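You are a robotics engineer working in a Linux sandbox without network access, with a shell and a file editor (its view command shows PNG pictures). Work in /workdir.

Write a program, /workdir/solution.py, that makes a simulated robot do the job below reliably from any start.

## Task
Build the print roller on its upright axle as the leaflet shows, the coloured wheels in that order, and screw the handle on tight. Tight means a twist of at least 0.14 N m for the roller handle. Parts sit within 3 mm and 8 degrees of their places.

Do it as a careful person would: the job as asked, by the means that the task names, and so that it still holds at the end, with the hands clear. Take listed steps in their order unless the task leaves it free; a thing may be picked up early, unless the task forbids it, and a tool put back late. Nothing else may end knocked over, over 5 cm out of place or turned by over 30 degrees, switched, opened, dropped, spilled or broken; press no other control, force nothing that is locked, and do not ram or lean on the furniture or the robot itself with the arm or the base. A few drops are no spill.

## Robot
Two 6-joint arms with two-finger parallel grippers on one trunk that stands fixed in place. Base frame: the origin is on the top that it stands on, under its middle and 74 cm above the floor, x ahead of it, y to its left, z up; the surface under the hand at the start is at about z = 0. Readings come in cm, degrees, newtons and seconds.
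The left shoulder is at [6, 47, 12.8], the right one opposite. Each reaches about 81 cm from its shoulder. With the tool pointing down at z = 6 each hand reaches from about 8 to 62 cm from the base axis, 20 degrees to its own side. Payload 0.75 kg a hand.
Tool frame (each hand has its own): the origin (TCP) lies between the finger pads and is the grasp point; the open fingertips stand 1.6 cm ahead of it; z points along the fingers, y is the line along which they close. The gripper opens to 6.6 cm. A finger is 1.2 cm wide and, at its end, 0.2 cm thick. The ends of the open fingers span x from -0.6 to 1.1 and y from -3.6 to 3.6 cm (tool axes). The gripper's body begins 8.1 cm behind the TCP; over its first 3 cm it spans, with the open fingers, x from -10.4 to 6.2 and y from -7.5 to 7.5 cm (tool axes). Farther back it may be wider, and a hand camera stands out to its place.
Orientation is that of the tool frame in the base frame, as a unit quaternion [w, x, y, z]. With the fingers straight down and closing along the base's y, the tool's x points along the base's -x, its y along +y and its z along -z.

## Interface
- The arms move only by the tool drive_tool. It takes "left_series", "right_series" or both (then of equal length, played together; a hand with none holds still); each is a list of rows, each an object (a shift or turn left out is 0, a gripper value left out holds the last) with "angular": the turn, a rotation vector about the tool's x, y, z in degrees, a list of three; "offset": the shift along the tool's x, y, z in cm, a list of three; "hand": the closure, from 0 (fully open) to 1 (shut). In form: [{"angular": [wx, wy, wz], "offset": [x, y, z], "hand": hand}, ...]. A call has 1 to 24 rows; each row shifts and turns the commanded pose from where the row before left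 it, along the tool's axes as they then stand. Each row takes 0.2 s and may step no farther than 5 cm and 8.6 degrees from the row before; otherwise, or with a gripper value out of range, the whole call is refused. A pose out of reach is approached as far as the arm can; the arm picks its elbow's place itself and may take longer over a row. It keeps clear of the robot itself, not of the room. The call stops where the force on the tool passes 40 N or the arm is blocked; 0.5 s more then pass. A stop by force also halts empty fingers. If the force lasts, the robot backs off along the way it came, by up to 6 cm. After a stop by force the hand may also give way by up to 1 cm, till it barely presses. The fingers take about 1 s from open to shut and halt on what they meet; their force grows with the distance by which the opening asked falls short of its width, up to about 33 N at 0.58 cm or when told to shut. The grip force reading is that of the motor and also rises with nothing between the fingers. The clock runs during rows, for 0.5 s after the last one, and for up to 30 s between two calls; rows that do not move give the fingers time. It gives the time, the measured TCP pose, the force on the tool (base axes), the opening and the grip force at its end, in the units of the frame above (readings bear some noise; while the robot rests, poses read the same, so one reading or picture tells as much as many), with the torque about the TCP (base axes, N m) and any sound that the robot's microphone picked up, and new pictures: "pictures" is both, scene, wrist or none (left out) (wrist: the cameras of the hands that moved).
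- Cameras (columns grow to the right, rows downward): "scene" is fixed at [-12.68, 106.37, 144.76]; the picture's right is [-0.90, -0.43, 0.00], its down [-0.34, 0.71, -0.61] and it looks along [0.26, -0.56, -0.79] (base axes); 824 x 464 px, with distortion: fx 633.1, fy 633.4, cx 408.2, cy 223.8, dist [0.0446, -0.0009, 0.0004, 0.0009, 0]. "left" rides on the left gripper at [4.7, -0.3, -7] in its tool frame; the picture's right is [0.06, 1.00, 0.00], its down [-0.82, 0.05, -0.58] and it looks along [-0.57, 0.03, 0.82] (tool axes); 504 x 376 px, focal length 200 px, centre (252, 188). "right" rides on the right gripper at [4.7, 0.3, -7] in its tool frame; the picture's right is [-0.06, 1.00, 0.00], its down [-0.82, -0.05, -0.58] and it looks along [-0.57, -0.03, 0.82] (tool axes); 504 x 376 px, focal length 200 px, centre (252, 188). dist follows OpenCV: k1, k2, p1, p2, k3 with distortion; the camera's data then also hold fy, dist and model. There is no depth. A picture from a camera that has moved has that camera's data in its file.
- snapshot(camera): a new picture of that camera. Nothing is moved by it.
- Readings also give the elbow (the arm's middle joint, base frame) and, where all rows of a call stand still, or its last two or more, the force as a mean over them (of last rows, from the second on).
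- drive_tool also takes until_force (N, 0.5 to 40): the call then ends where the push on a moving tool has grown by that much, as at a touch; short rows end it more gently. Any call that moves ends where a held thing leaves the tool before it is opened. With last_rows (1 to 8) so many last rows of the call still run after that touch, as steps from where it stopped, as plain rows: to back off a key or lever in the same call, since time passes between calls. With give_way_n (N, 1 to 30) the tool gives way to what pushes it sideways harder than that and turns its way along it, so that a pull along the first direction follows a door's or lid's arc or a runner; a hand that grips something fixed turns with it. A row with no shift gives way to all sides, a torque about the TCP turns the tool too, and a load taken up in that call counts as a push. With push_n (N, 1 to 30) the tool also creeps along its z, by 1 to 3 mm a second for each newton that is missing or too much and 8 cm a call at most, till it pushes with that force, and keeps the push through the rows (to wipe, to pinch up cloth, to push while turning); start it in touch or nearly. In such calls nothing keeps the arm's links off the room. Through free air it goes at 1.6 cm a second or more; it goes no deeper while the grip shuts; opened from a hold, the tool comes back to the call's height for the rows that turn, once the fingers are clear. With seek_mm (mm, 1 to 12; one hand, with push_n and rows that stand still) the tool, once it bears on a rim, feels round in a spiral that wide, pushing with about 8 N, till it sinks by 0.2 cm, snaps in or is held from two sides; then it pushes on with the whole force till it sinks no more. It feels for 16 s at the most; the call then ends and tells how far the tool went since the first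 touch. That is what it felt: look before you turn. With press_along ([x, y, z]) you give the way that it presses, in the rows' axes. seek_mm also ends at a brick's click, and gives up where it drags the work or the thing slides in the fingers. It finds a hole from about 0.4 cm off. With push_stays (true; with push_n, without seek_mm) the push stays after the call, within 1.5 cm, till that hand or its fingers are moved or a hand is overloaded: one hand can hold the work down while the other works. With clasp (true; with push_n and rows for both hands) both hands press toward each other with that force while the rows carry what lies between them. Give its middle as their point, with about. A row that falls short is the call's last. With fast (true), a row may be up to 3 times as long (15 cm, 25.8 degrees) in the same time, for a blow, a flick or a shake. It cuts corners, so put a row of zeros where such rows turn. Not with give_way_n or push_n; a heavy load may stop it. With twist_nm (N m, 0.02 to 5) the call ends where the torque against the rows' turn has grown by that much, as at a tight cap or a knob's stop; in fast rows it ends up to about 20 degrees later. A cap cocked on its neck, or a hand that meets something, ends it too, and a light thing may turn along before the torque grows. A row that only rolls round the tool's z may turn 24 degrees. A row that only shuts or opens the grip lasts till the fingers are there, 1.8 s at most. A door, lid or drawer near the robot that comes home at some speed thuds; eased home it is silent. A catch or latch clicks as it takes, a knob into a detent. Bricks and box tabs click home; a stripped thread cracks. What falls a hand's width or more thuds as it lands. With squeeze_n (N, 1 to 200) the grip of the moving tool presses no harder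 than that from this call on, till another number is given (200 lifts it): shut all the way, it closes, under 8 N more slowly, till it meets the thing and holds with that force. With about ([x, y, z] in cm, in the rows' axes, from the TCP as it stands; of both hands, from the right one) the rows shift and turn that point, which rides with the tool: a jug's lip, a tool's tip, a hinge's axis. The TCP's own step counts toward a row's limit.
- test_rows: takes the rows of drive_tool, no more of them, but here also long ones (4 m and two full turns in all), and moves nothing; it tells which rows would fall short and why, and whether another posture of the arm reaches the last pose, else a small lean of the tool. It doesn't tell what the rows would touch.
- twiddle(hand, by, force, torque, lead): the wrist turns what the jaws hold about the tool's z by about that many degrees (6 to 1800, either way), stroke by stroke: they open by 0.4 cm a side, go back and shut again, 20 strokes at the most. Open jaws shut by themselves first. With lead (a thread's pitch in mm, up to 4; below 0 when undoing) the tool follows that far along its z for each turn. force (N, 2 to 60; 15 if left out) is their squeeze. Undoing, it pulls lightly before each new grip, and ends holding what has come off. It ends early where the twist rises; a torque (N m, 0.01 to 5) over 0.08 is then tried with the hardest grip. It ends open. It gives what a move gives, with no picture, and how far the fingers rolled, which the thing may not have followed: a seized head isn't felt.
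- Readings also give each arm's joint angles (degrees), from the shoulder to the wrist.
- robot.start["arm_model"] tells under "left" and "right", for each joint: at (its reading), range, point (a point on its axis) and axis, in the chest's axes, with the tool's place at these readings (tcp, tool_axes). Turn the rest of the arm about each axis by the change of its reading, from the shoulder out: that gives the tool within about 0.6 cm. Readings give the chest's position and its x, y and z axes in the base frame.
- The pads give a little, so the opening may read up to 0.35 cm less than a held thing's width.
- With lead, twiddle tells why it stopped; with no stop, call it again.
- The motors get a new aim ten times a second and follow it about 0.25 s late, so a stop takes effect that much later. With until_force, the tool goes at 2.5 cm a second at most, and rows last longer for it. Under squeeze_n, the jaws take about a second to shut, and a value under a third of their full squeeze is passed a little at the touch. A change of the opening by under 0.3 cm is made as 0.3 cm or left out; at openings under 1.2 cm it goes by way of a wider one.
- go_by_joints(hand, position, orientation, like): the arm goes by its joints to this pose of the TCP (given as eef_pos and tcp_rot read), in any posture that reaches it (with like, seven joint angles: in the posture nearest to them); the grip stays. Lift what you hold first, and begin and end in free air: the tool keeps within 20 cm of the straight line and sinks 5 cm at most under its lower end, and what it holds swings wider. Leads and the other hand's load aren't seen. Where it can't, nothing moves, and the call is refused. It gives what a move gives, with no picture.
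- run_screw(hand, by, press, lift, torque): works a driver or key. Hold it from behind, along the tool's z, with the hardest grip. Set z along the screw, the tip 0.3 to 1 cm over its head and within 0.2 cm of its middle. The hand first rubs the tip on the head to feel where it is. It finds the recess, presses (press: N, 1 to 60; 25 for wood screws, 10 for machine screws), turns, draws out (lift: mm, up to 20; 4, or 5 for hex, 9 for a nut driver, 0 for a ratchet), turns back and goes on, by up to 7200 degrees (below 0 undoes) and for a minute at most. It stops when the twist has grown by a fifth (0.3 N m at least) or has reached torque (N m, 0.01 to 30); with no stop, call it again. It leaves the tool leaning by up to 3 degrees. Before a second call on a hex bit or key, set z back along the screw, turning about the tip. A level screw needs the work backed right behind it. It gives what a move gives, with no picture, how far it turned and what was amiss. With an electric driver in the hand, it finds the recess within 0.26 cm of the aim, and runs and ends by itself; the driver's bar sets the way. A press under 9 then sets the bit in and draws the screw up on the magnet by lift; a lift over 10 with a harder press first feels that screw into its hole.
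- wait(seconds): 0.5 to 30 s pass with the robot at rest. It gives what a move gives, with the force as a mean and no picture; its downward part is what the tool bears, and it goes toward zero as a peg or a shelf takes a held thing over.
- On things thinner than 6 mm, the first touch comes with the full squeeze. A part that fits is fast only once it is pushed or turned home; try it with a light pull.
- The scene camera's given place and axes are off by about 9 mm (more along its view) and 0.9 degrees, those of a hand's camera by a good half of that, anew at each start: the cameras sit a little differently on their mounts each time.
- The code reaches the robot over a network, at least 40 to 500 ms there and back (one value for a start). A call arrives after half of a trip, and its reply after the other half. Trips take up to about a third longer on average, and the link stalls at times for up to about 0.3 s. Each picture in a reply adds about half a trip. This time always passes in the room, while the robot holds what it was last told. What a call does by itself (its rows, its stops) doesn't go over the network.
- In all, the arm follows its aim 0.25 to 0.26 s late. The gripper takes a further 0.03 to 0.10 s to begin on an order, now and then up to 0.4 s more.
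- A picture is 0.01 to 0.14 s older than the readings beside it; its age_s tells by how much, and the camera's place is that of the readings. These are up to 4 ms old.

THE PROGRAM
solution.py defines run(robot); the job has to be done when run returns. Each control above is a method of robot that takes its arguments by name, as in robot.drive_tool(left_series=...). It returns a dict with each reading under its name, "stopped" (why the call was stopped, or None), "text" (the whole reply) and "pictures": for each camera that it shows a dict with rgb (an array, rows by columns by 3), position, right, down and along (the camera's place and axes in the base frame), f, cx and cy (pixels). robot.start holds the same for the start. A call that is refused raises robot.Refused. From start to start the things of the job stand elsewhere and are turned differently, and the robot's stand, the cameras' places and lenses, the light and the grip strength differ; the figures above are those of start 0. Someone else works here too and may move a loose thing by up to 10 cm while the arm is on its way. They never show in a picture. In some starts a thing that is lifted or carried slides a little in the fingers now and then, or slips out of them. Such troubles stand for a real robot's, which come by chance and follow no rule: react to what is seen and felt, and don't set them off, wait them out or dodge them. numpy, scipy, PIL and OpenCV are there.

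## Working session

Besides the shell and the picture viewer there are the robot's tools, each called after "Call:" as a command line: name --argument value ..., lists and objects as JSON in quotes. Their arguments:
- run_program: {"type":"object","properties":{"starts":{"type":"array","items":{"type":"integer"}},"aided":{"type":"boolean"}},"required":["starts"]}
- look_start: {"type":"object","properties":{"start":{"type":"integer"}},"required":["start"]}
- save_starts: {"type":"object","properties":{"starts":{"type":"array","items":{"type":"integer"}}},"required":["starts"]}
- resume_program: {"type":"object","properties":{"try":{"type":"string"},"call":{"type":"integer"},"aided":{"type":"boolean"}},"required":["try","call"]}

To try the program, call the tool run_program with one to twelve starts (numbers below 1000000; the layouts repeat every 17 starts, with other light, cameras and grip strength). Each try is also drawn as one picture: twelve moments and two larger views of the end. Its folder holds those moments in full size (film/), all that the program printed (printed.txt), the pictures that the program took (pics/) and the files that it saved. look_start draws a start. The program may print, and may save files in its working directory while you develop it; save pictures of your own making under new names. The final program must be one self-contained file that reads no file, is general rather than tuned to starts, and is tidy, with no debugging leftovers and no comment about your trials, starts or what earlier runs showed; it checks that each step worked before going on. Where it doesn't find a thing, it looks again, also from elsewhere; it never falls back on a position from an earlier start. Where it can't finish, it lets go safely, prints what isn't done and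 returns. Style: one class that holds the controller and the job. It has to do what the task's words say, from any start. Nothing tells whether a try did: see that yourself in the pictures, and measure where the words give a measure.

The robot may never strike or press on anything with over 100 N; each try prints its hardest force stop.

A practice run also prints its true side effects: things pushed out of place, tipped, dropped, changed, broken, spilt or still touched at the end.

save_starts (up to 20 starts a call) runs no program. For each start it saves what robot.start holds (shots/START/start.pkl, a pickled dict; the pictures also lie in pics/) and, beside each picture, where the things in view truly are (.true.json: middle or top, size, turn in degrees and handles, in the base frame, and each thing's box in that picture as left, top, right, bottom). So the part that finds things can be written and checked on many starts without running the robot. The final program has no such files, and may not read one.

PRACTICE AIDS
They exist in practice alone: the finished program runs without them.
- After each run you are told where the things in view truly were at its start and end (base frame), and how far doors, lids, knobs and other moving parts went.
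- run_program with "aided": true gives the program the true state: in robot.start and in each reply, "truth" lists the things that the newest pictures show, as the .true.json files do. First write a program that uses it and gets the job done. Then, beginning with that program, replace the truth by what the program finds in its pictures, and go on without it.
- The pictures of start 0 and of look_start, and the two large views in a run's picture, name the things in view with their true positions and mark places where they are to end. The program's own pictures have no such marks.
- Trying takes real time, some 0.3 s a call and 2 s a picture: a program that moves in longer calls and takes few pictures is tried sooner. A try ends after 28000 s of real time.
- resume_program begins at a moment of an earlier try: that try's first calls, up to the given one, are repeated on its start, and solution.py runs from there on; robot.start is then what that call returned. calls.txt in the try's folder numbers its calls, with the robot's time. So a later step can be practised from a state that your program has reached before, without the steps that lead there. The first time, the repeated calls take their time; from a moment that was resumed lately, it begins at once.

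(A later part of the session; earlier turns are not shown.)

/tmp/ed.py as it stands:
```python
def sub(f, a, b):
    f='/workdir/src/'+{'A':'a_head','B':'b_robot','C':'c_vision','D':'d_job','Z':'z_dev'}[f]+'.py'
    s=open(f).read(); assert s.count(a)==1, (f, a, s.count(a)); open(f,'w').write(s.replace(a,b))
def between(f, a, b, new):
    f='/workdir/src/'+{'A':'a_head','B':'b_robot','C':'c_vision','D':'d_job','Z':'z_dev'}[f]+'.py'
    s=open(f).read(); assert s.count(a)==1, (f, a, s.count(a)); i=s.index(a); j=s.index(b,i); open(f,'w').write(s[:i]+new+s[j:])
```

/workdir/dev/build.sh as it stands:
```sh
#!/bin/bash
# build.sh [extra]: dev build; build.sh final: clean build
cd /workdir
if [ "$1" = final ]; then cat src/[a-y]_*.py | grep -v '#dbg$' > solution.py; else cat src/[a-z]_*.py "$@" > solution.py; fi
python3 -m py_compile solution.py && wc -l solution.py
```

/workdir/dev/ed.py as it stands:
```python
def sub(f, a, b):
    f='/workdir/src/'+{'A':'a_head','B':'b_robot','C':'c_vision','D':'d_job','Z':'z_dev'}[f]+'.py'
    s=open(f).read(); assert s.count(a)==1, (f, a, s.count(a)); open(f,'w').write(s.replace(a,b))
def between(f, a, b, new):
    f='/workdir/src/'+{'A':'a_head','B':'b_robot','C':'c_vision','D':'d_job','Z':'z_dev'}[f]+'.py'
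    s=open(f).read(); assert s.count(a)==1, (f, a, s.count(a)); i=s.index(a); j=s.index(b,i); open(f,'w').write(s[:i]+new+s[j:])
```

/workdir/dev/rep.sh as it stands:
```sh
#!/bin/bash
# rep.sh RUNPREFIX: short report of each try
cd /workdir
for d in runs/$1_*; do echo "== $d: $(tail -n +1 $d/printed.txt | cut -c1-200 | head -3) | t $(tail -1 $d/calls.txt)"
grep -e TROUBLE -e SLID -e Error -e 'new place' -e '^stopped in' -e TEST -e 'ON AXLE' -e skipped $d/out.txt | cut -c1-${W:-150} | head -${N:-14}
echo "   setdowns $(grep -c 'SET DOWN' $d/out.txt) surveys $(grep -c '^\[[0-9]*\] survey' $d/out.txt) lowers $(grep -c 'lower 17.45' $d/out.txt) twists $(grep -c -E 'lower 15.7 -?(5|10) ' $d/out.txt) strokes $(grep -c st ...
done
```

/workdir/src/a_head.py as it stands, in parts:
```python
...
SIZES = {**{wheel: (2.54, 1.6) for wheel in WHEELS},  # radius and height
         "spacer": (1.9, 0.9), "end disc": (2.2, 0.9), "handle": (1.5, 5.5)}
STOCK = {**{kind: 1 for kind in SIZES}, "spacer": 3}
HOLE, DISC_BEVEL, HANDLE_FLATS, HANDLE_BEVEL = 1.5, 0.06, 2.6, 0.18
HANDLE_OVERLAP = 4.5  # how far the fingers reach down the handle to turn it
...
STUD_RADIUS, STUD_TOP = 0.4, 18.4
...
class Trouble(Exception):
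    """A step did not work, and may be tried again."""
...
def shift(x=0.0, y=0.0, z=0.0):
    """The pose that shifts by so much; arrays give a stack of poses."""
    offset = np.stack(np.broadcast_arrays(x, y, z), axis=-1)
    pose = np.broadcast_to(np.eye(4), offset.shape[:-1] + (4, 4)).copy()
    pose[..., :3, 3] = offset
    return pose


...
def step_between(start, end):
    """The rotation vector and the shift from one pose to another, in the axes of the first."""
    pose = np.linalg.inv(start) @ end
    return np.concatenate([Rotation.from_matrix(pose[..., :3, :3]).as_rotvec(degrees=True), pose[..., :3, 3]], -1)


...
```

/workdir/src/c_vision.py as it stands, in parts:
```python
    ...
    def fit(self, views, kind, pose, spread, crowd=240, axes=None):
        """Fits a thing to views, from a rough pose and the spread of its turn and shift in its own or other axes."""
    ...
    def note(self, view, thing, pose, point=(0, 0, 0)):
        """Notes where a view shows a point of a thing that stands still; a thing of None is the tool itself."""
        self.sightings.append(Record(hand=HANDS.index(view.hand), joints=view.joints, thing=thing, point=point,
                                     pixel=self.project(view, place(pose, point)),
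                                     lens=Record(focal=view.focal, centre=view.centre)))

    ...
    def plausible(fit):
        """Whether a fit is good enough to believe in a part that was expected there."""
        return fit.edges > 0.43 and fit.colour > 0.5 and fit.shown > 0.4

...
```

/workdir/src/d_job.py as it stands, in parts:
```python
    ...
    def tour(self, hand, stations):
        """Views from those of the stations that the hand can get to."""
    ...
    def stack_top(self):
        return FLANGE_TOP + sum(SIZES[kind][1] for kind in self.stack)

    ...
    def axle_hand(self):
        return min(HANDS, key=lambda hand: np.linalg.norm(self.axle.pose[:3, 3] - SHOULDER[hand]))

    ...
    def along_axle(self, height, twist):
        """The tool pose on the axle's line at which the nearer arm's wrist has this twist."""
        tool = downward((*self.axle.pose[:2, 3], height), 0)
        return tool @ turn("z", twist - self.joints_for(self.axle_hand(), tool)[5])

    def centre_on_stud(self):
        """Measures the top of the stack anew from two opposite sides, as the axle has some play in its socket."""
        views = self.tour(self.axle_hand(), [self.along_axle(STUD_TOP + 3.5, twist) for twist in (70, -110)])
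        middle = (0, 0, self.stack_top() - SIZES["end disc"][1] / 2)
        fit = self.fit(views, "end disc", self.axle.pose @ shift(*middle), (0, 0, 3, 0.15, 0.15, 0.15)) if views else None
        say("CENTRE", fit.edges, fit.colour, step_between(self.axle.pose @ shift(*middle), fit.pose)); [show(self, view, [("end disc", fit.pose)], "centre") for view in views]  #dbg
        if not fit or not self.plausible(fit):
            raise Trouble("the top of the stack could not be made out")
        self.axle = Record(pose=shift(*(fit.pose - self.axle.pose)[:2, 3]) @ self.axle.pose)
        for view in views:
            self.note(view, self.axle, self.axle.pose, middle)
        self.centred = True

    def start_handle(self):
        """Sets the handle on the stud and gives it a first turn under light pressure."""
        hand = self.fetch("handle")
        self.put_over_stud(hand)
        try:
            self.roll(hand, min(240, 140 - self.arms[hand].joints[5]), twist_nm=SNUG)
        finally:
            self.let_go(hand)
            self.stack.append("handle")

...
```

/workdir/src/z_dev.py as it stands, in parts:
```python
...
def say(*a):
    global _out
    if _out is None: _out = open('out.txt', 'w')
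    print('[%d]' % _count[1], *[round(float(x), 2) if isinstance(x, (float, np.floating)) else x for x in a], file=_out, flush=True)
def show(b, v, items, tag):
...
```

```bash
cd /workdir; python3 - <<'E'
import sys; sys.path.insert(0,'dev')
from ed import *
sub('A','HOLE, DISC_BEVEL, HANDLE_FLATS, HANDLE_BEVEL = 1.5, 0.06, 2.6, 0.18','HOLE, DISC_BEVEL, HANDLE_FLATS, HANDLE_BEVEL = 1.5, 0.06, 2.57, 0.18')
between('D','    def centre_on_stud(self):','    def start_handle(self):','''    def centre_on_stud(self):
        """Measures the stud anew from two opposite sides, as the axle has some play in its socket."""
        views = self.tour(self.axle_hand(), [self.along_axle(STUD_TOP + 3.5, twist) for twist in (70, -110)])
        if not views:
            raise Trouble("the stud cannot be looked at")
        rise = shift(z=self.stack_top() - SIZES["end disc"][1] / 2)
        disc = self.fit(views, "end disc", self.axle.pose @ rise, (0, 0, 3, 0.15, 0.15, 0.15))
        if not self.plausible(disc):
            raise Trouble("the top of the stack could not be made out")
        stud = self.fit(views, "stud", disc.pose @ np.linalg.inv(rise), (0, 0, 0, 0.06, 0.06, 0.1))
        say("CENTRE", disc.edges, disc.colour, step_between(self.axle.pose @ rise, disc.pose), stud.edges, step_between(self.axle.pose, stud.pose)[3:]); [show(self, view, [("end disc", disc.pose), ("stud", stud.pose)], "centre") for view in views]  #dbg
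        self.axle = Record(pose=shift(*(stud.pose - self.axle.pose)[:2, 3]) @ self.axle.pose)
        for view in views:
            self.note(view, self.axle, stud.pose, (0, 0, STUD_TOP))
        self.centred = True

''')
E
dev/build.sh
```

```text
1521 solution.py
```

```bash
cd /workdir; python3 - <<'E'
import sys; sys.path.insert(0,'dev')
from ed import *
sub('D','self.note(view, self.axle, stud.pose, (0, 0, STUD_TOP))','self.note(view, self.axle, self.axle.pose, (0, 0, STUD_TOP))')
E
dev/build.sh
```

```text
1521 solution.py
```

Call:
run_program --starts '[11,12,6,18,19,20,21,22,34,47,50,42]'

```text
start 11: the program ran to its end; ended at 967 s after 516 calls; force stops 0; side effects: none; picture: runs/022_start11/film.png
truly, at the start (base frame, cm): dot print wheel middle [21.3, 2.3, 0.8], turned -100.0 degrees; spacer middle [5.0, 13.9, 0.5], turned -169.0 degrees; leaf print wheel middle [36.0, -2.9, 0.8], turned 140.0 degrees; spacer middle [25.5, 20.8, 0.5], turned -172.0 degrees; bar print wheel middle [36.1, -17.7, 0.8], turned 19.0 degrees; spacer middle [27.9, 7.7, 0.5], turned -177.0 degrees; diamond print wheel middle [10.7, -5.3, 0.8], turned -147.0 degrees; end disc middle [9.8, -33.9, 0.5], turned 141.0 degrees; roller handle middle [11.8, -15.2, 1.3], turned 133.0 degrees; roller axle middle [26.0, -7.0, 9.6], turned -90.0 degrees
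truly, at the end (base frame, cm): dot print wheel middle [26.0, -7.0, 7.9], turned -94.0 degrees; spacer middle [26.0, -7.0, 14.1], turned -94.0 degrees; leaf print wheel middle [26.0, -7.0, 10.4], turned 175.0 degrees; bar print wheel middle [26.0, -7.0, 12.9], turned 88.0 degrees; diamond print wheel middle [26.0, -7.0, 15.3], turned 86.0 degrees; end disc middle [26.0, -7.0, 16.6], turned -6.0 degrees; roller handle middle [26.0, -7.0, 19.9], turned 147.0 degrees; roller axle middle [26.0, -7.0, 9.6], turned -93.0 degrees
The roller is built and its handle is tight.

start 12: the program ran to its end; ended at 780 s after 358 calls; force stops 0; side effects: none; picture: runs/022_start12/film.png
truly, at the start (base frame, cm): dot print wheel middle [24.2, -1.7, 0.8], turned -24.0 degrees; spacer middle [38.4, -10.2, 0.5], turned -1.0 degrees; leaf print wheel middle [14.4, 20.8, 0.8], turned -88.0 degrees; spacer middle [41.4, 7.2, 0.5], turned -49.0 degrees; bar print wheel middle [39.0, -19.0, 0.8], turned 115.0 degrees; spacer middle [33.6, 27.7, 0.5], turned -103.0 degrees; diamond print wheel middle [17.8, -16.6, 0.8], turned 16.0 degrees; end disc middle [41.8, -3.6, 0.5], turned -45.0 degrees; roller handle middle [19.2, -23.5, 1.3], turned 6.0 degrees; roller axle middle [31.0, -12.0, 9.6], turned -90.0 degrees
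truly, at the end (base frame, cm): dot print wheel middle [31.0, -12.0, 7.9], turned 176.0 degrees; spacer middle [31.0, -12.0, 14.1], turned -95.0 degrees; leaf print wheel middle [31.0, -12.0, 10.4], turned -5.0 degrees; bar print wheel middle [31.0, -12.0, 12.9], turned 177.0 degrees; spacer middle [31.0, -12.0, 11.6], turned 87.0 degrees; diamond print wheel middle [31.0, -12.0, 15.3], turned -97.0 degrees; end disc middle [31.0, -12.0, 16.6], turned 173.0 degrees; roller handle middle [31.0, -12.0, 19.9], turned 86.0 degrees; roller axle middle [31.0, -12.0, 9.6], turned -94.0 degrees
The roller is built and its handle is tight.

start 6: the program ran to its end; ended at 777 s after 351 calls; force stops 0; side effects: none; picture: runs/022_start6/film.png
truly, at the start (base frame, cm): dot print wheel middle [15.7, -12.6, 0.8], turned -6.0 degrees; spacer middle [40.5, 5.1, 0.5], turned -47.0 degrees; leaf print wheel middle [31.9, 15.4, 0.8], turned -137.0 degrees; spacer middle [43.5, 26.8, 0.5], turned 112.0 degrees; bar print wheel middle [19.2, 14.2, 0.8], turned 45.0 degrees; spacer middle [34.5, 45.0, 0.5], turned -131.0 degrees; diamond print wheel middle [42.2, 15.4, 0.8], turned 55.0 degrees; end disc middle [22.2, -20.6, 0.5], turned 65.0 degrees; roller handle middle [38.9, -7.3, 1.3], turned 125.0 degrees; roller axle middle [31.0, -2.0, 9.6], turned -90.0 degrees; leaflet middle [58.9, 10.5, 13.3], turned -92.0 degrees
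truly, at the end (base frame, cm): dot print wheel middle [31.0, -2.0, 7.9], turned -95.0 degrees; leaf print wheel middle [31.0, -2.0, 10.4], turned 175.0 degrees; bar print wheel middle [31.0, -2.0, 12.9], turned 177.0 degrees; diamond print wheel middle [31.0, -2.0, 15.3], turned -5.0 degrees; end disc middle [31.0, -2.0, 16.6], turned 85.0 degrees; roller handle middle [31.0, -2.0, 19.9], turned 86.0 degrees
The roller is built and its handle is tight.

start 18: the program ran to its end; ended at 880 s after 351 calls; force stops 0; side effects: none; picture: runs/022_start18/film.png
truly, at the start (base frame, cm): dot print wheel middle [21.2, -12.4, 0.8], turned 91.0 degrees; spacer middle [16.9, 25.9, 0.5], turned -165.0 degrees; leaf print wheel middle [21.5, 4.7, 0.8], turned -64.0 degrees; spacer middle [19.3, 15.9, 0.5], turned -74.0 degrees; bar print wheel middle [42.1, -4.6, 0.8], turned 40.0 degrees; spacer middle [44.4, 15.4, 0.5], turned 174.0 degrees; diamond print wheel middle [41.8, 32.7, 0.8], turned -151.0 degrees; end disc middle [44.7, -20.9, 0.5], turned -62.0 degrees; roller handle middle [36.2, -16.5, 1.3], turned -145.0 degrees; roller axle middle [31.0, 8.0, 9.6], turned -90.0 degrees
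truly, at the end (base frame, cm): dot print wheel middle [31.0, 8.0, 7.9], turned -5.0 degrees; leaf print wheel middle [31.0, 8.0, 10.4], turned -5.0 degrees; bar print wheel middle [31.0, 8.0, 12.9], turned 85.0 degrees; diamond print wheel middle [31.0, 8.0, 15.3], turned 177.0 degrees; end disc middle [31.0, 8.0, 16.6], turned 84.0 degrees; roller handle middle [31.0, 8.0, 19.9], turned 26.0 degrees; leaflet middle [61.9, 31.1, 13.3], turned -94.0 degrees; roller axle middle [31.0, 8.0, 9.6], turned -94.0 degrees
The roller is built and its handle is tight.

start 19: the program ran to its end; ended at 984 s after 377 calls; force stops 0; side effects: none; picture: runs/022_start19/film.png
truly, at the start (base frame, cm): dot print wheel middle [9.1, -6.2, 0.8], turned 53.0 degrees; spacer middle [35.4, 17.3, 0.5], turned -109.0 degrees; leaf print wheel middle [16.5, 3.5, 0.8], turned 96.0 degrees; spacer middle [20.6, 30.1, 0.5], turned -151.0 degrees; bar print wheel middle [32.3, -22.5, 0.8], turned 68.0 degrees; spacer middle [45.7, 40.3, 0.5], turned 105.0 degrees; diamond print wheel middle [28.7, 27.4, 0.8], turned -149.0 degrees; end disc middle [33.8, -8.1, 0.5], turned 21.0 degrees; roller handle middle [42.3, 9.6, 1.3], turned -33.0 degrees; roller axle middle [31.0, 8.0, 9.6], turned -90.0 degrees; leaflet middle [62.6, 25.3, 13.3], turned -99.0 degrees
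truly, at the end (base frame, cm): dot print wheel middle [31.0, 8.0, 7.9], turned -93.0 degrees; spacer middle [31.0, 8.0, 14.1], turned 84.0 degrees; leaf print wheel middle [31.0, 8.0, 10.4], turned 174.0 degrees; spacer middle [31.0, 8.0, 11.6], turned 174.0 degrees; bar print wheel middle [31.0, 8.0, 12.9], turned -96.0 degrees; spacer middle [31.0, 8.0, 9.1], turned -95.0 degrees; diamond print wheel middle [31.0, 8.0, 15.3], turned 174.0 degrees; end disc middle [31.0, 8.0, 16.6], turned 83.0 degrees; roller handle middle [31.0, 8.0, 19.9], turned 25.0 degrees; roller axle middle [31.0, 8.0, 9.6], turned -94.0 degrees; leaflet middle [62.6, 25.3, 13.3], turned -99.0 degrees
The roller is built and its handle is tight.

start 20: the program ran to its end; ended at 755 s after 351 calls; force stops 0; side effects: none; picture: runs/022_start20/film.png
truly, at the start (base frame, cm): dot print wheel middle [11.1, 11.4, 0.8], turned 85.0 degrees; spacer middle [36.6, 27.4, 0.5], turned -165.0 degrees; leaf print wheel middle [4.8, 31.2, 0.8], turned -138.0 degrees; spacer middle [26.4, 28.6, 0.5], turned 43.0 degrees; bar print wheel middle [22.8, -4.6, 0.8], turned -6.0 degrees; spacer middle [40.8, 15.0, 0.5], turned -156.0 degrees; diamond print wheel middle [32.5, 16.2, 0.8], turned -45.0 degrees; end disc middle [37.7, 5.9, 0.5], turned 10.0 degrees; roller handle middle [24.6, -26.5, 1.3], turned 0.0 degrees; roller axle middle [26.0, 8.0, 9.6], turned -90.0 degrees; leaflet middle [58.3, 31.1, 13.3], turned -100.0 degrees
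truly, at the end (base frame, cm): dot print wheel middle [26.0, 8.0, 7.9], turned 176.0 degrees; leaf print wheel middle [26.0, 8.0, 10.4], turned -4.0 degrees; bar print wheel middle [26.0, 7.9, 12.9], turned -4.0 degrees; diamond print wheel middle [26.0, 8.0, 15.3], turned 176.0 degrees; end disc middle [26.0, 8.0, 16.6], turned -3.0 degrees; roller handle middle [26.0, 8.0, 19.9], turned 147.0 degrees; leaflet middle [58.3, 31.1, 13.3], turned -100.0 degrees; roller axle middle [26.0, 8.0, 9.6], turned -94.0 degrees
The roller is built and its handle is tight.

start 21: the program ran to its end; ended at 777 s after 358 calls; force stops 0; side effects: none; picture: runs/022_start21/film.png
truly, at the start (base frame, cm): dot print wheel middle [24.8, -28.0, 0.8], turned 70.0 degrees; spacer middle [19.6, 27.2, 0.5], turned -158.0 degrees; leaf print wheel middle [25.9, 16.3, 0.8], turned 74.0 degrees; spacer middle [44.2, 10.3, 0.5], turned -10.0 degrees; bar print wheel middle [12.9, 5.7, 0.8], turned -133.0 degrees; spacer middle [27.9, 32.1, 0.5], turned 132.0 degrees; diamond print wheel middle [31.3, -5.3, 0.8], turned -66.0 degrees; end disc middle [25.8, -19.9, 0.5], turned -107.0 degrees; roller handle middle [20.3, -3.8, 1.3], turned 82.0 degrees; roller axle middle [26.0, 8.0, 9.6], turned -90.0 degrees; leaflet middle [59.8, 21.8, 13.3], turned -86.0 degrees
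truly, at the end (base frame, cm): dot print wheel middle [26.0, 8.0, 7.9], turned -93.0 degrees; leaf print wheel middle [25.9, 8.0, 10.4], turned 87.0 degrees; spacer middle [25.9, 8.0, 9.1], turned -93.0 degrees; bar print wheel middle [26.0, 8.0, 12.9], turned -93.0 degrees; spacer middle [26.0, 8.0, 11.6], turned -93.0 degrees; diamond print wheel middle [26.0, 8.0, 15.3], turned -93.0 degrees; end disc middle [26.0, 8.0, 16.6], turned 177.0 degrees; roller handle middle [26.0, 8.0, 19.9], turned 27.0 degrees; roller axle middle [26.0, 8.0, 9.6], turned -93.0 degrees; leaflet middle [59.8, 21.8, 13.3], turned -86.0 degrees
The roller is built and its handle is tight.

start 22: the program ran to its end; ended at 871 s after 339 calls; force stops 0; side effects: none; picture: runs/022_start22/film.png
truly, at the start (base frame, cm): dot print wheel middle [25.5, 18.8, 0.8], turned 5.0 degrees; spacer middle [31.4, 48.3, 0.5], turned 171.0 degrees; leaf print wheel middle [34.6, 7.1, 0.8], turned -60.0 degrees; spacer middle [10.4, 30.0, 0.5], turned 167.0 degrees; bar print wheel middle [26.0, -6.5, 0.8], turned 59.0 degrees; spacer middle [30.1, 41.7, 0.5], turned 111.0 degrees; diamond print wheel middle [10.2, 4.4, 0.8], turned -82.0 degrees; end disc middle [10.0, -30.6, 0.5], turned 56.0 degrees; roller handle middle [44.6, -14.2, 1.3], turned -19.0 degrees; roller axle middle [21.0, 8.0, 9.6], turned -90.0 degrees; leaflet middle [52.1, 30.1, 13.3], turned -95.0 degrees
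truly, at the end (base frame, cm): dot print wheel middle [21.0, 8.0, 7.9], turned 177.0 degrees; leaf print wheel middle [21.0, 8.0, 10.4], turned 86.0 degrees; bar print wheel middle [21.0, 8.0, 12.9], turned 86.0 degrees; diamond print wheel middle [21.0, 8.0, 15.3], turned -4.0 degrees; end disc middle [21.0, 8.0, 16.6], turned -7.0 degrees; roller handle middle [21.0, 8.0, 19.9], turned 25.0 degrees; leaflet middle [52.1, 30.1, 13.3], turned -95.0 degrees; roller axle middle [21.0, 8.0, 9.6], turned -94.0 degrees
The roller is built and its handle is tight.

start 34: the program ran to its end; ended at 907 s after 356 calls; force stops 0; side effects: none; picture: runs/022_start34/film.png
truly, at the start (base frame, cm): dot print wheel middle [44.9, 6.3, 0.8], turned 152.0 degrees; spacer middle [41.6, 25.5, 0.5], turned -69.0 degrees; leaf print wheel middle [29.6, 38.0, 0.8], turned -53.0 degrees; spacer middle [26.3, 17.6, 0.5], turned 174.0 degrees; bar print wheel middle [23.6, -2.3, 0.8], turned -66.0 degrees; spacer middle [26.6, 25.5, 0.5], turned -61.0 degrees; diamond print wheel middle [43.8, 16.3, 0.8], turned -66.0 degrees; end disc middle [17.7, -16.6, 0.5], turned 27.0 degrees; roller handle middle [36.9, -9.1, 1.3], turned -56.0 degrees; roller axle middle [31.0, 3.0, 9.6], turned -90.0 degrees; leaflet middle [66.2, 20.8, 13.3], turned -97.0 degrees
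truly, at the end (base frame, cm): dot print wheel middle [31.0, 3.0, 7.9], turned -95.0 degrees; leaf print wheel middle [31.0, 3.0, 10.4], turned -93.0 degrees; bar print wheel middle [31.0, 3.0, 12.9], turned -95.0 degrees; spacer middle [31.0, 3.0, 9.1], turned -93.0 degrees; diamond print wheel middle [31.0, 3.0, 15.3], turned -95.0 degrees; end disc middle [31.0, 3.0, 16.6], turned -95.0 degrees; roller handle middle [31.0, 3.0, 19.9], turned -35.0 degrees
The roller is built and its handle is tight.

start 47: the program ran to its end; ended at 781 s after 373 calls; force stops 0; side effects: none; picture: runs/022_start47/film.png
truly, at the start (base frame, cm): dot print wheel middle [13.3, -25.0, 0.8], turned -62.0 degrees; spacer middle [26.3, 1.2, 0.5], turned 102.0 degrees; leaf print wheel middle [38.6, 7.3, 0.8], turned -97.0 degrees; spacer middle [37.6, 16.4, 0.5], turned -19.0 degrees; bar print wheel middle [13.9, 5.6, 0.8], turned -32.0 degrees; spacer middle [41.7, 42.3, 0.5], turned 44.0 degrees; diamond print wheel middle [32.3, 24.8, 0.8], turned 26.0 degrees; end disc middle [32.7, -18.4, 0.5], turned -74.0 degrees; roller handle middle [49.0, 3.0, 1.3], turned -53.0 degrees; roller axle middle [31.0, 8.0, 9.6], turned -90.0 degrees; leaflet middle [57.2, 31.6, 13.3], turned -93.0 degrees
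truly, at the end (base frame, cm): dot print wheel middle [31.0, 8.0, 7.9], turned 173.0 degrees; leaf print wheel middle [31.0, 8.0, 10.4], turned -5.0 degrees; bar print wheel middle [31.0, 8.0, 12.9], turned 88.0 degrees; diamond print wheel middle [31.0, 8.0, 15.3], turned -6.0 degrees; end disc middle [31.0, 8.0, 16.6], turned 175.0 degrees; roller handle middle [31.0, 8.0, 19.9], turned 84.0 degrees; leaflet middle [57.2, 31.6, 13.3], turned -93.0 degrees; roller axle middle [31.0, 8.0, 9.6], turned -94.0 degrees
The roller is built and its handle is tight.

start 50: the program ran to its end; ended at 896 s after 361 calls; force stops 0; side effects: none; picture: runs/022_start50/film.png
truly, at the start (base frame, cm): dot print wheel middle [40.3, -29.8, 0.8], turned -20.0 degrees; spacer middle [13.3, 29.6, 0.5], turned -148.0 degrees; leaf print wheel middle [38.1, 27.5, 0.8], turned 125.0 degrees; spacer middle [24.1, 11.8, 0.5], turned -25.0 degrees; bar print wheel middle [20.5, -6.0, 0.8], turned 88.0 degrees; spacer middle [27.8, 39.4, 0.5], turned 122.0 degrees; diamond print wheel middle [34.3, -5.9, 0.8], turned -59.0 degrees; end disc middle [30.2, 18.7, 0.5], turned -65.0 degrees; roller handle middle [55.3, -23.8, 1.3], turned -148.0 degrees; roller axle middle [31.0, 8.0, 9.6], turned -90.0 degrees
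truly, at the end (base frame, cm): dot print wheel middle [31.0, 8.0, 7.9], turned -95.0 degrees; leaf print wheel middle [31.0, 8.0, 10.4], turned 85.0 degrees; bar print wheel middle [31.0, 8.0, 12.9], turned 175.0 degrees; diamond print wheel middle [31.0, 8.0, 15.3], turned -95.0 degrees; end disc middle [31.0, 8.0, 16.6], turned -95.0 degrees; roller handle middle [31.0, 8.0, 19.9], turned 146.0 degrees; leaflet middle [60.9, 31.5, 13.3], turned -91.0 degrees; roller axle middle [31.0, 8.0, 9.6], turned -94.0 degrees
The roller is built and its handle is tight.

start 42: the program ran to its end; ended at 790 s after 346 calls; force stops 0; side effects: none; picture: runs/022_start42/film.png
truly, at the start (base frame, cm): dot print wheel middle [43.5, -11.8, 0.8], turned 6.0 degrees; spacer middle [20.3, 22.3, 0.5], turned -97.0 degrees; leaf print wheel middle [15.7, 9.3, 0.8], turned -12.0 degrees; spacer middle [29.8, 35.7, 0.5], turned -49.0 degrees; bar print wheel middle [33.0, -6.8, 0.8], turned -94.0 degrees; spacer middle [28.5, 21.3, 0.5], turned 68.0 degrees; diamond print wheel middle [37.8, 4.6, 0.8], turned 91.0 degrees; end disc middle [8.1, -10.6, 0.5], turned -141.0 degrees; roller handle middle [22.0, -10.0, 1.3], turned 62.0 degrees; roller axle middle [26.0, 3.0, 9.6], turned -90.0 degrees; leaflet middle [55.7, 28.6, 13.3], turned -82.0 degrees
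truly, at the end (base frame, cm): dot print wheel middle [26.0, 3.0, 7.9], turned 84.0 degrees; leaf print wheel middle [26.0, 3.0, 10.4], turned -5.0 degrees; bar print wheel middle [26.0, 3.0, 12.9], turned 175.0 degrees; diamond print wheel middle [26.0, 3.0, 15.3], turned -6.0 degrees; end disc middle [26.0, 3.0, 16.6], turned 175.0 degrees; roller handle middle [26.0, 3.0, 19.9], turned -34.0 degrees; leaflet middle [55.7, 28.6, 13.3], turned -82.0 degrees
The roller is built and its handle is tight.
```

```bash
cd /workdir; dev/rep.sh 022; grep -c 'lower 17.9' runs/022*/out.txt | tr '\n' ' '
```

```text
== runs/022_start11: The roller is built and its handle is tight. | t 516 967.4 s drive_tool
[56] TROUBLE the yellow wheel is not where it was
[65] new place yellow wheel [12.36  1.36  0.8 ] 0.84 0.94
[133] TROUBLE the yellow wheel is not seen on the stack
[140] ON AXLE yellow wheel 0.62 0.76 1.0 [ 0.    0.   -9.12  0.01 -0.04  0.14]
[206] TROUBLE the left arm cannot go straight there
[210] ON AXLE spacer 0.5 0.71 1.0 [ 0.    0.    0.14 -0.17  0.21 -0.04]
[279] TEST right hand would fall short: row 12 (row 12: the arm would meet the robot's body; short by 2.2 cm and 0.0 degrees; no clear posture reaches
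[280] TEST right hand would fall short: row 12 (row 12: the arm would meet the robot's body; short by 2.2 cm and 0.0 degrees; no clear posture reaches
[284] TROUBLE the right arm was stopped
[287] TEST right hand would fall short: row 5 (row 5: the arm would meet the robot's body; short by 4.2 cm and 0.0 degrees; no clear posture reaches t
[288] TEST right hand would fall short: row 8 (row 8: the arm would meet the robot's body; short by 3.6 cm and 0.0 degrees; no clear posture reaches t
[289] TEST right hand would fall short: row 5 (row 5: the arm would meet the robot's body; short by 4.2 cm and 0.0 degrees; no clear posture reaches t
[290] TEST right hand would fall short: row 11 (row 11: the arm would meet the robot's body; short by 3.9 cm and 0.0 degrees; no clear posture reaches
[291] TEST right hand would fall short: row 5 (row 5: the arm would meet the robot's body; short by 4.2 cm and 0.0 degrees; no clear posture reaches t
   setdowns 2 surveys 1 lowers 15 twists 4 strokes 5 [516] cpu 31.89
== runs/022_start12: The roller is built and its handle is tight. | t 358 779.5 s drive_tool
   setdowns 1 surveys 2 lowers 9 twists 1 strokes 5 [358] cpu 31.2
== runs/022_start18: The roller is built and its handle is tight. | t 351 879.5 s drive_tool
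[203]   again 0.55 0.93 1.0 change [ 1.46 -0.41 -0.03 -0.1  -0.25 -0.23] SLID
   setdowns 2 surveys 1 lowers 9 twists 0 strokes 5 [351] cpu 26.04
== runs/022_start19: The roller is built and its handle is tight. | t 377 984.0 s drive_tool
[64]   again 0.68 0.94 1.0 change [ 0.36  0.2   0.54  0.13 -0.1   0.21] SLID
[79] TROUBLE the yellow wheel is not seen on the stack
[86] ON AXLE yellow wheel 0.55 0.76 1.0 [ 0.    0.    4.41 -0.05  0.08 -0.03]
stopped in row 12 (right hand): the held thing left the tool; the commanded pose is now the measured one
[151] TROUBLE the right arm was stopped
[156] new place red wheel [ 31.22 -18.85   0.8 ] 0.79 0.94
   setdowns 2 surveys 1 lowers 9 twists 1 strokes 5 [377] cpu 25.1
== runs/022_start20: The roller is built and its handle is tight. | t 351 755.0 s drive_tool
stopped in row 10 (left hand): the held thing left the tool; the commanded pose is now the measured one
[81] TROUBLE the left arm was stopped
[87] new place spacer [32.19 20.93  0.45] 0.84 0.94
[124] TROUBLE the green wheel is not seen on the stack
[127] ON AXLE green wheel 0.54 0.76 1.0 [ 0.    0.   -2.01 -0.02  0.09 -0.04]
stopped in row 6 (right hand): the held thing left the tool; the commanded pose is now the measured one
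[236] TROUBLE the right arm was stopped
[240] new place handle [ 25.32 -27.79   1.28] 0.79 0.95
[253]   again 0.67 0.93 1.0 change [-1.57 -0.08 11.01  0.    0.   -0.  ] SLID
[253] TROUBLE the handle has moved in the fingers
   setdowns 2 surveys 1 lowers 9 twists 0 strokes 5 [351] cpu 25.86
== runs/022_start21: The roller is built and its handle is tight. | t 358 776.9 s drive_tool
[254]   wide 0.68 0.95 1.0 [-8.27  0.14  0.28 -0.   -0.66 -0.57] SLID
[254] TROUBLE the handle has moved in the fingers
   setdowns 3 surveys 1 lowers 9 twists 0 strokes 5 [358] cpu 28.44
== runs/022_start22: The roller is built and its handle is tight. | t 339 871.2 s drive_tool
[80]   again 0.63 0.94 1.0 change [-0.71  1.12  3.78  0.01 -0.   -0.3 ] SLID
[80] TROUBLE the spacer has moved in the fingers
[83]   again 0.61 0.93 1.0 change [-0.28 -2.57 -7.37  0.02 -0.03  0.09] SLID
[83] TROUBLE the spacer has moved in the fingers
[119] TROUBLE the spacer is not where it was
[126] new place spacer [37.86 41.55  0.45] 0.86 0.94
   setdowns 1 surveys 1 lowers 9 twists 0 strokes 5 [339] cpu 24.61
== runs/022_start34: The roller is built and its handle is tight. | t 356 906.3 s drive_tool
[111] TROUBLE the spacer is not where it was
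[115] new place spacer [39.53 35.14  0.45] 0.82 0.94
   setdowns 1 surveys 1 lowers 9 twists 0 strokes 5 [356] cpu 21.56
== runs/022_start42: The roller is built and its handle is tight. | t 346 789.8 s drive_tool
[209]   again 0.7 0.71 1.0 change [ 0.62  1.8   2.22 -0.07  0.   -0.01] SLID
   setdowns 2 surveys 1 lowers 9 twists 0 strokes 5 [346] cpu 22.08
== runs/022_start47: The roller is built and its handle is tight. | t 373 780.7 s drive_tool
[259]   wide 0.68 0.95 1.0 [-8.95 -0.27  0.98 -0.03 -0.7  -0.55] SLID
[259] TROUBLE the handle has moved in the fingers
   setdowns 3 surveys 1 lowers 9 twists 0 strokes 5 [373] cpu 29.23
== runs/022_start50: The roller is built and its handle is tight. | t 361 895.6 s drive_tool
[68]   again 0.69 0.94 1.0 change [ 0.18 -0.15  0.5   0.06  0.   -0.45] SLID
[68] TROUBLE the yellow wheel has moved in the fingers
[86] TROUBLE the yellow wheel is not seen on the stack
[89] ON AXLE yellow wheel 0.61 0.82 1.0 [ 0.    0.    0.95 -0.02 -0.09  0.02]
   setdowns 1 surveys 1 lowers 9 twists 0 strokes 5 [361] cpu 26.08
== runs/022_start6: The roller is built and its handle is tight. | t 351 777.2 s drive_tool
[59] TROUBLE the yellow wheel is not where it was
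[73] new place yellow wheel [ 23.3 -11.5   0.8] 0.8 0.94
[79]   again 0.65 0.94 1.0 change [-0.84 -0.45  3.4   0.04 -0.06 -0.28] SLID
[176]   again 0.69 0.88 1.0 change [ 0.44  0.57  1.23 -0.06  0.   -0.46] SLID
[176] TROUBLE the spacer has moved in the fingers
   setdowns 2 surveys 1 lowers 9 twists 0 strokes 5 [351] cpu 29.73
runs/022_start11/out.txt:1 runs/022_start12/out.txt:1 runs/022_start18/out.txt:1 runs/022_start19/out.txt:5 runs/022_start20/out.txt:1 runs/022_start21/out.txt:1 runs/022_start22/out.txt:1 runs/022_start34/out.txt:5 runs/022_start42/out.txt:1 runs/022_start47/out.txt:3 runs/022_start50/out.txt:4 runs/022_start6/out.txt:1 
```

```bash
cd /workdir; grep -v nudge runs/022_start11/out.txt | sed -n '/^\[18[0-9]\] TAKE/,/^\[330\]/p' | cut -c1-200 | grep -v 'TEST' | head -120; grep -c TEST runs/022_start11/out.txt
```

```text
40
```

```bash
cd /workdir; for s in 21 47; do grep -v -e nudge runs/022_start$s/out.txt | grep -B14 -A12 'wide.*SLID' | cut -c1-170; echo; done
```

```text
[245]    follow right 46 t 516.7 miss [-0.04  0.2  -0.12 -0.27  0.05 -0.08] xyz [ 0.07 -0.08 -0.13] F [-0.1, 0.4, 2.3] w 6.53 course [0 1 1 0 0 0]
[245] confirm handle 0.51 0.94 0.72 moved [ 0.   -0.27 -0.   -0.03  0.   -0.1 ]
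[246]    follow right 4 t 518.4 miss [-0.06  0.03 -0.33 -0.22  0.25  0.02] xyz [ 0.13 -0.04  0.09] F [1.8, 0.9, 0.7] w 6.53 course [1 1 1 0 0 0]
[246] confirm handle 0.53 0.95 1.0 moved [ 0.   -0.57 -0.    0.01  0.    0.01]
[247]    follow right 7 t 520.4 miss [ 0.08  0.34 -0.5  -0.26  0.33 -0.16] xyz [ 0.07  0.02 -0.07] F [1.4, 0.1, 1.9] w 6.53 course [1 1 1 1 0 0]
[248] gripped 2.84 [ 0.06  0.01 -0.09]
[249]    follow right 7 t 523.9 miss [-0.16  0.68 -0.16 -0.18  0.08 -0.15] xyz [ 0.11 -0.12 -0.42] F [-1.0, 0.4, -2.4] w 2.84 course [0 0 0 1 1 1]
[249] load 0.67 0.89 1.0 change [-0.26  0.21 -0.15  0.   -0.    0.02]
[249] mounting inf 42.73 [-0.24 -0.    1.09]
[250] SET DOWN handle [41.6  11.32  2.75] joints [ 51.04  53.39  50.82  36.46  46.1  122.02] pitch 42.73
[253]    follow right 53 t 537.5 miss [-0.02 -0.1   0.05  0.14  0.05 -0.3 ] xyz [-0.02 -0.01  0.1 ] F [-2.7, -3.5, -0.1] w 2.84 course [1 1 0 1 0 1]
[253] load 0.66 0.89 1.0 change [ 0.07 -0.17  0.32  0.01  0.02  0.06]
[254]    follow right 6 t 539.3 miss [ 0.08  0.05 -0.6  -0.14  0.52 -0.27] xyz [-0.07  0.12  0.27] F [1.0, 2.1, -0.3] w 2.84 course [1 1 1 1 0 0]
[254] load 0.58 0.89 1.0 change [-0.07  0.08  0.54 -0.    0.01  0.02]
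[254]   wide 0.68 0.95 1.0 [-8.27  0.14  0.28 -0.   -0.66 -0.57] SLID
[254] TROUBLE the handle has moved in the fingers
[256]    follow right 10 t 545.4 miss [ 0.04 -0.22 -0.06 -0.4   0.06  0.32] xyz [ 0.03 -0.03  0.23] F [-0.6, -1.1, -3.3] w 2.84 course [1 0 0 0 1 1]
[256] mounting inf 34.53 [-0.11 -0.01  1.9 ]
[257] SET DOWN handle [41.69  5.08  2.75] joints [  61.44   41.18   69.28  -26.32   42.55 -132.93] pitch 34.53
[261]    follow right 77 t 564.4 miss [ 0.08 -0.1   0.29 -0.17 -0.09  0.32] xyz [-0.08 -0.04 -0.06] F [-3.8, -4.6, -0.5] w 2.84 course [0 1 0 0 0 1]
[261] load 0.58 0.95 1.0 change [-1.06 -0.24 -0.61  0.01 -0.05 -0.05]
[261]   wide 0.62 0.95 1.0 [ 8.48  0.41 -0.87 -0.01  0.59  0.63]
[262]    follow right 6 t 567.9 miss [ 0.01 -0.15  0.13  0.13 -0.13  0.04] xyz [-0.05  0.02  0.08] F [0.7, 1.2, 1.9] w 2.84 course [0 1 1 0 0 1]
[262] load 0.62 0.95 1.0 change [ 0.34 -0.2  -0.12  0.01  0.01  0.  ]
[263]    follow right 6 t 569.7 miss [-0.04 -0.13  0.34  0.05 -0.36  0.12] xyz [-0.03 -0.03 -0.04] F [1.0, 0.8, 0.8] w 2.84 course [0 1 1 0 0 1]
[265]    follow right 7 t 573.0 miss [-0.05 -0.09 -0.21  0.26  0.28 -0.16] xyz [ 0.01 -0.02  0.17] F [-0.2, -0.5, -2.1] w 6.53 course [0 0 0 1 1 0]
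[268]    follow right 44 t 583.1 miss [ 0.26 -0.32 -0.3   0.1   0.46  0.19] xyz [-0.17  0.09  0.26] F [4.0, 1.2, 1.3] w 6.53 course [0 0 1 1 1 1]

[251]    follow left 51 t 540.7 miss [ 0.15  0.08  0.04  0.14 -0.11  0.26] xyz [ 0.07  0.1  -0.09] F [1.1, 0.1, 1.5] w 6.58 course [1 1 1 1 0 1]
[251] confirm handle 0.54 0.94 0.7 moved [-0.    0.08 -0.    0.04  0.   -0.14]
[252]    follow left 4 t 542.4 miss [ 0.19  0.15 -0.18 -0.02 -0.18  0.22] xyz [ 0.18  0.   -0.09] F [0.8, -0.7, 1.7] w 6.58 course [0 1 1 1 0 1]
[252] confirm handle 0.55 0.95 1.0 moved [-0.    0.07 -0.   -0.01  0.    0.07]
[253]    follow left 7 t 544.5 miss [ 0.11  0.15  0.08 -0.08 -0.23  0.26] xyz [ 0.02  0.02 -0.14] F [-0.7, 1.3, 1.5] w 6.58 course [0 1 1 1 0 1]
[254] gripped 2.87 [ 0.    0.03 -0.06]
[255]    follow left 7 t 548.0 miss [ 0.02  0.43  0.09  0.23 -0.17 -0.21] xyz [-0.01  0.1  -0.32] F [-0.6, 0.9, -3.0] w 2.87 course [0 0 0 0 1 0]
[255] load 0.68 0.95 1.0 change [ 0.07  0.46 -1.26 -0.02  0.06  0.05]
[255] mounting inf 43.06 [-0.2   0.02  1.01]
[256] SET DOWN handle [21.14 30.3   2.75] joints [-51.65  18.75 115.47   3.79  87.13   4.13] pitch 43.06
[258]    follow left 29 t 556.3 miss [ 0.05  0.65 -0.19  0.05 -0.39  0.38] xyz [ 0.13 -0.1  -0.32] F [3.3, -2.5, -1.5] w 2.87 course [0 0 1 1 0 0]
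[258] load 0.67 0.89 1.0 change [-0.43 -0.09  0.39  0.01  0.01  0.06]
[259]    follow left 5 t 558.0 miss [ 0.02  0.41 -0.33  0.1  -0.05  0.22] xyz [ 0.13 -0.1  -0.13] F [-0.5, -0.6, 1.5] w 2.87 course [0 1 1 0 0 0]
[259] load 0.54 0.89 1.0 change [-0.04  0.5   0.1  -0.01  0.    0.04]
[259]   wide 0.68 0.95 1.0 [-8.95 -0.27  0.98 -0.03 -0.7  -0.55] SLID
[259] TROUBLE the handle has moved in the fingers
[261]    follow left 10 t 564.1 miss [ 0.1   0.27  0.11  0.08 -0.39  0.01] xyz [ 0.07  0.03 -0.22] F [0.3, 0.3, -2.3] w 2.87 course [0 0 0 1 1 1]
[261] mounting inf 33.68 [-0.01  0.05  1.84]
[262] SET DOWN handle [27.18 31.98  2.75] joints [-33.64  17.49 110.72  -2.78  83.93  -3.86] pitch 33.68
[263]    follow left 9 t 567.6 miss [ 0.02  0.16  0.32  0.03 -0.42  0.25] xyz [-0.04  0.05 -0.24] F [-0.2, 0.0, -1.8] w 2.87 course [1 0 0 0 0 0]
[263] load 0.67 0.95 1.0 change [ 0.46  0.04  0.13 -0.    0.02 -0.01]
[264]    follow left 5 t 569.3 miss [ 0.01 -0.32  0.4  -0.09 -0.52 -0.12] xyz [-0.05  0.   -0.04] F [0.1, -0.7, 1.4] w 2.87 course [1 1 1 0 0 1]
[264] load 0.66 0.95 1.0 change [-0.6  -0.   -0.29 -0.   -0.03 -0.01]
[265]    follow left 6 t 571.2 miss [ 0.14 -0.28  0.19 -0.05 -0.33 -0.09] xyz [0.05 0.03 0.03] F [0.1, -1.0, 1.2] w 2.87 course [1 1 1 1 0 1]
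[267]    follow left 7 t 574.5 miss [ 0.06  0.05  0.25 -0.09 -0.41  0.04] xyz [-0.02  0.01 -0.17] F [0.7, 0.6, -2.6] w 6.58 course [0 0 0 0 1 0]
[269]    follow left 19 t 579.0 miss [-0.01 -0.18  0.1   0.21 -0.26 -0.17] xyz [0.07 0.03 0.03] F [3.7, -1.6, -0.1] w 6.58 course [1 0 1 1 0 1]
[269] confirm handle 0.47 0.95 1.0 moved [  0.     0.   -13.79  -0.06   0.59   0.  ]
```

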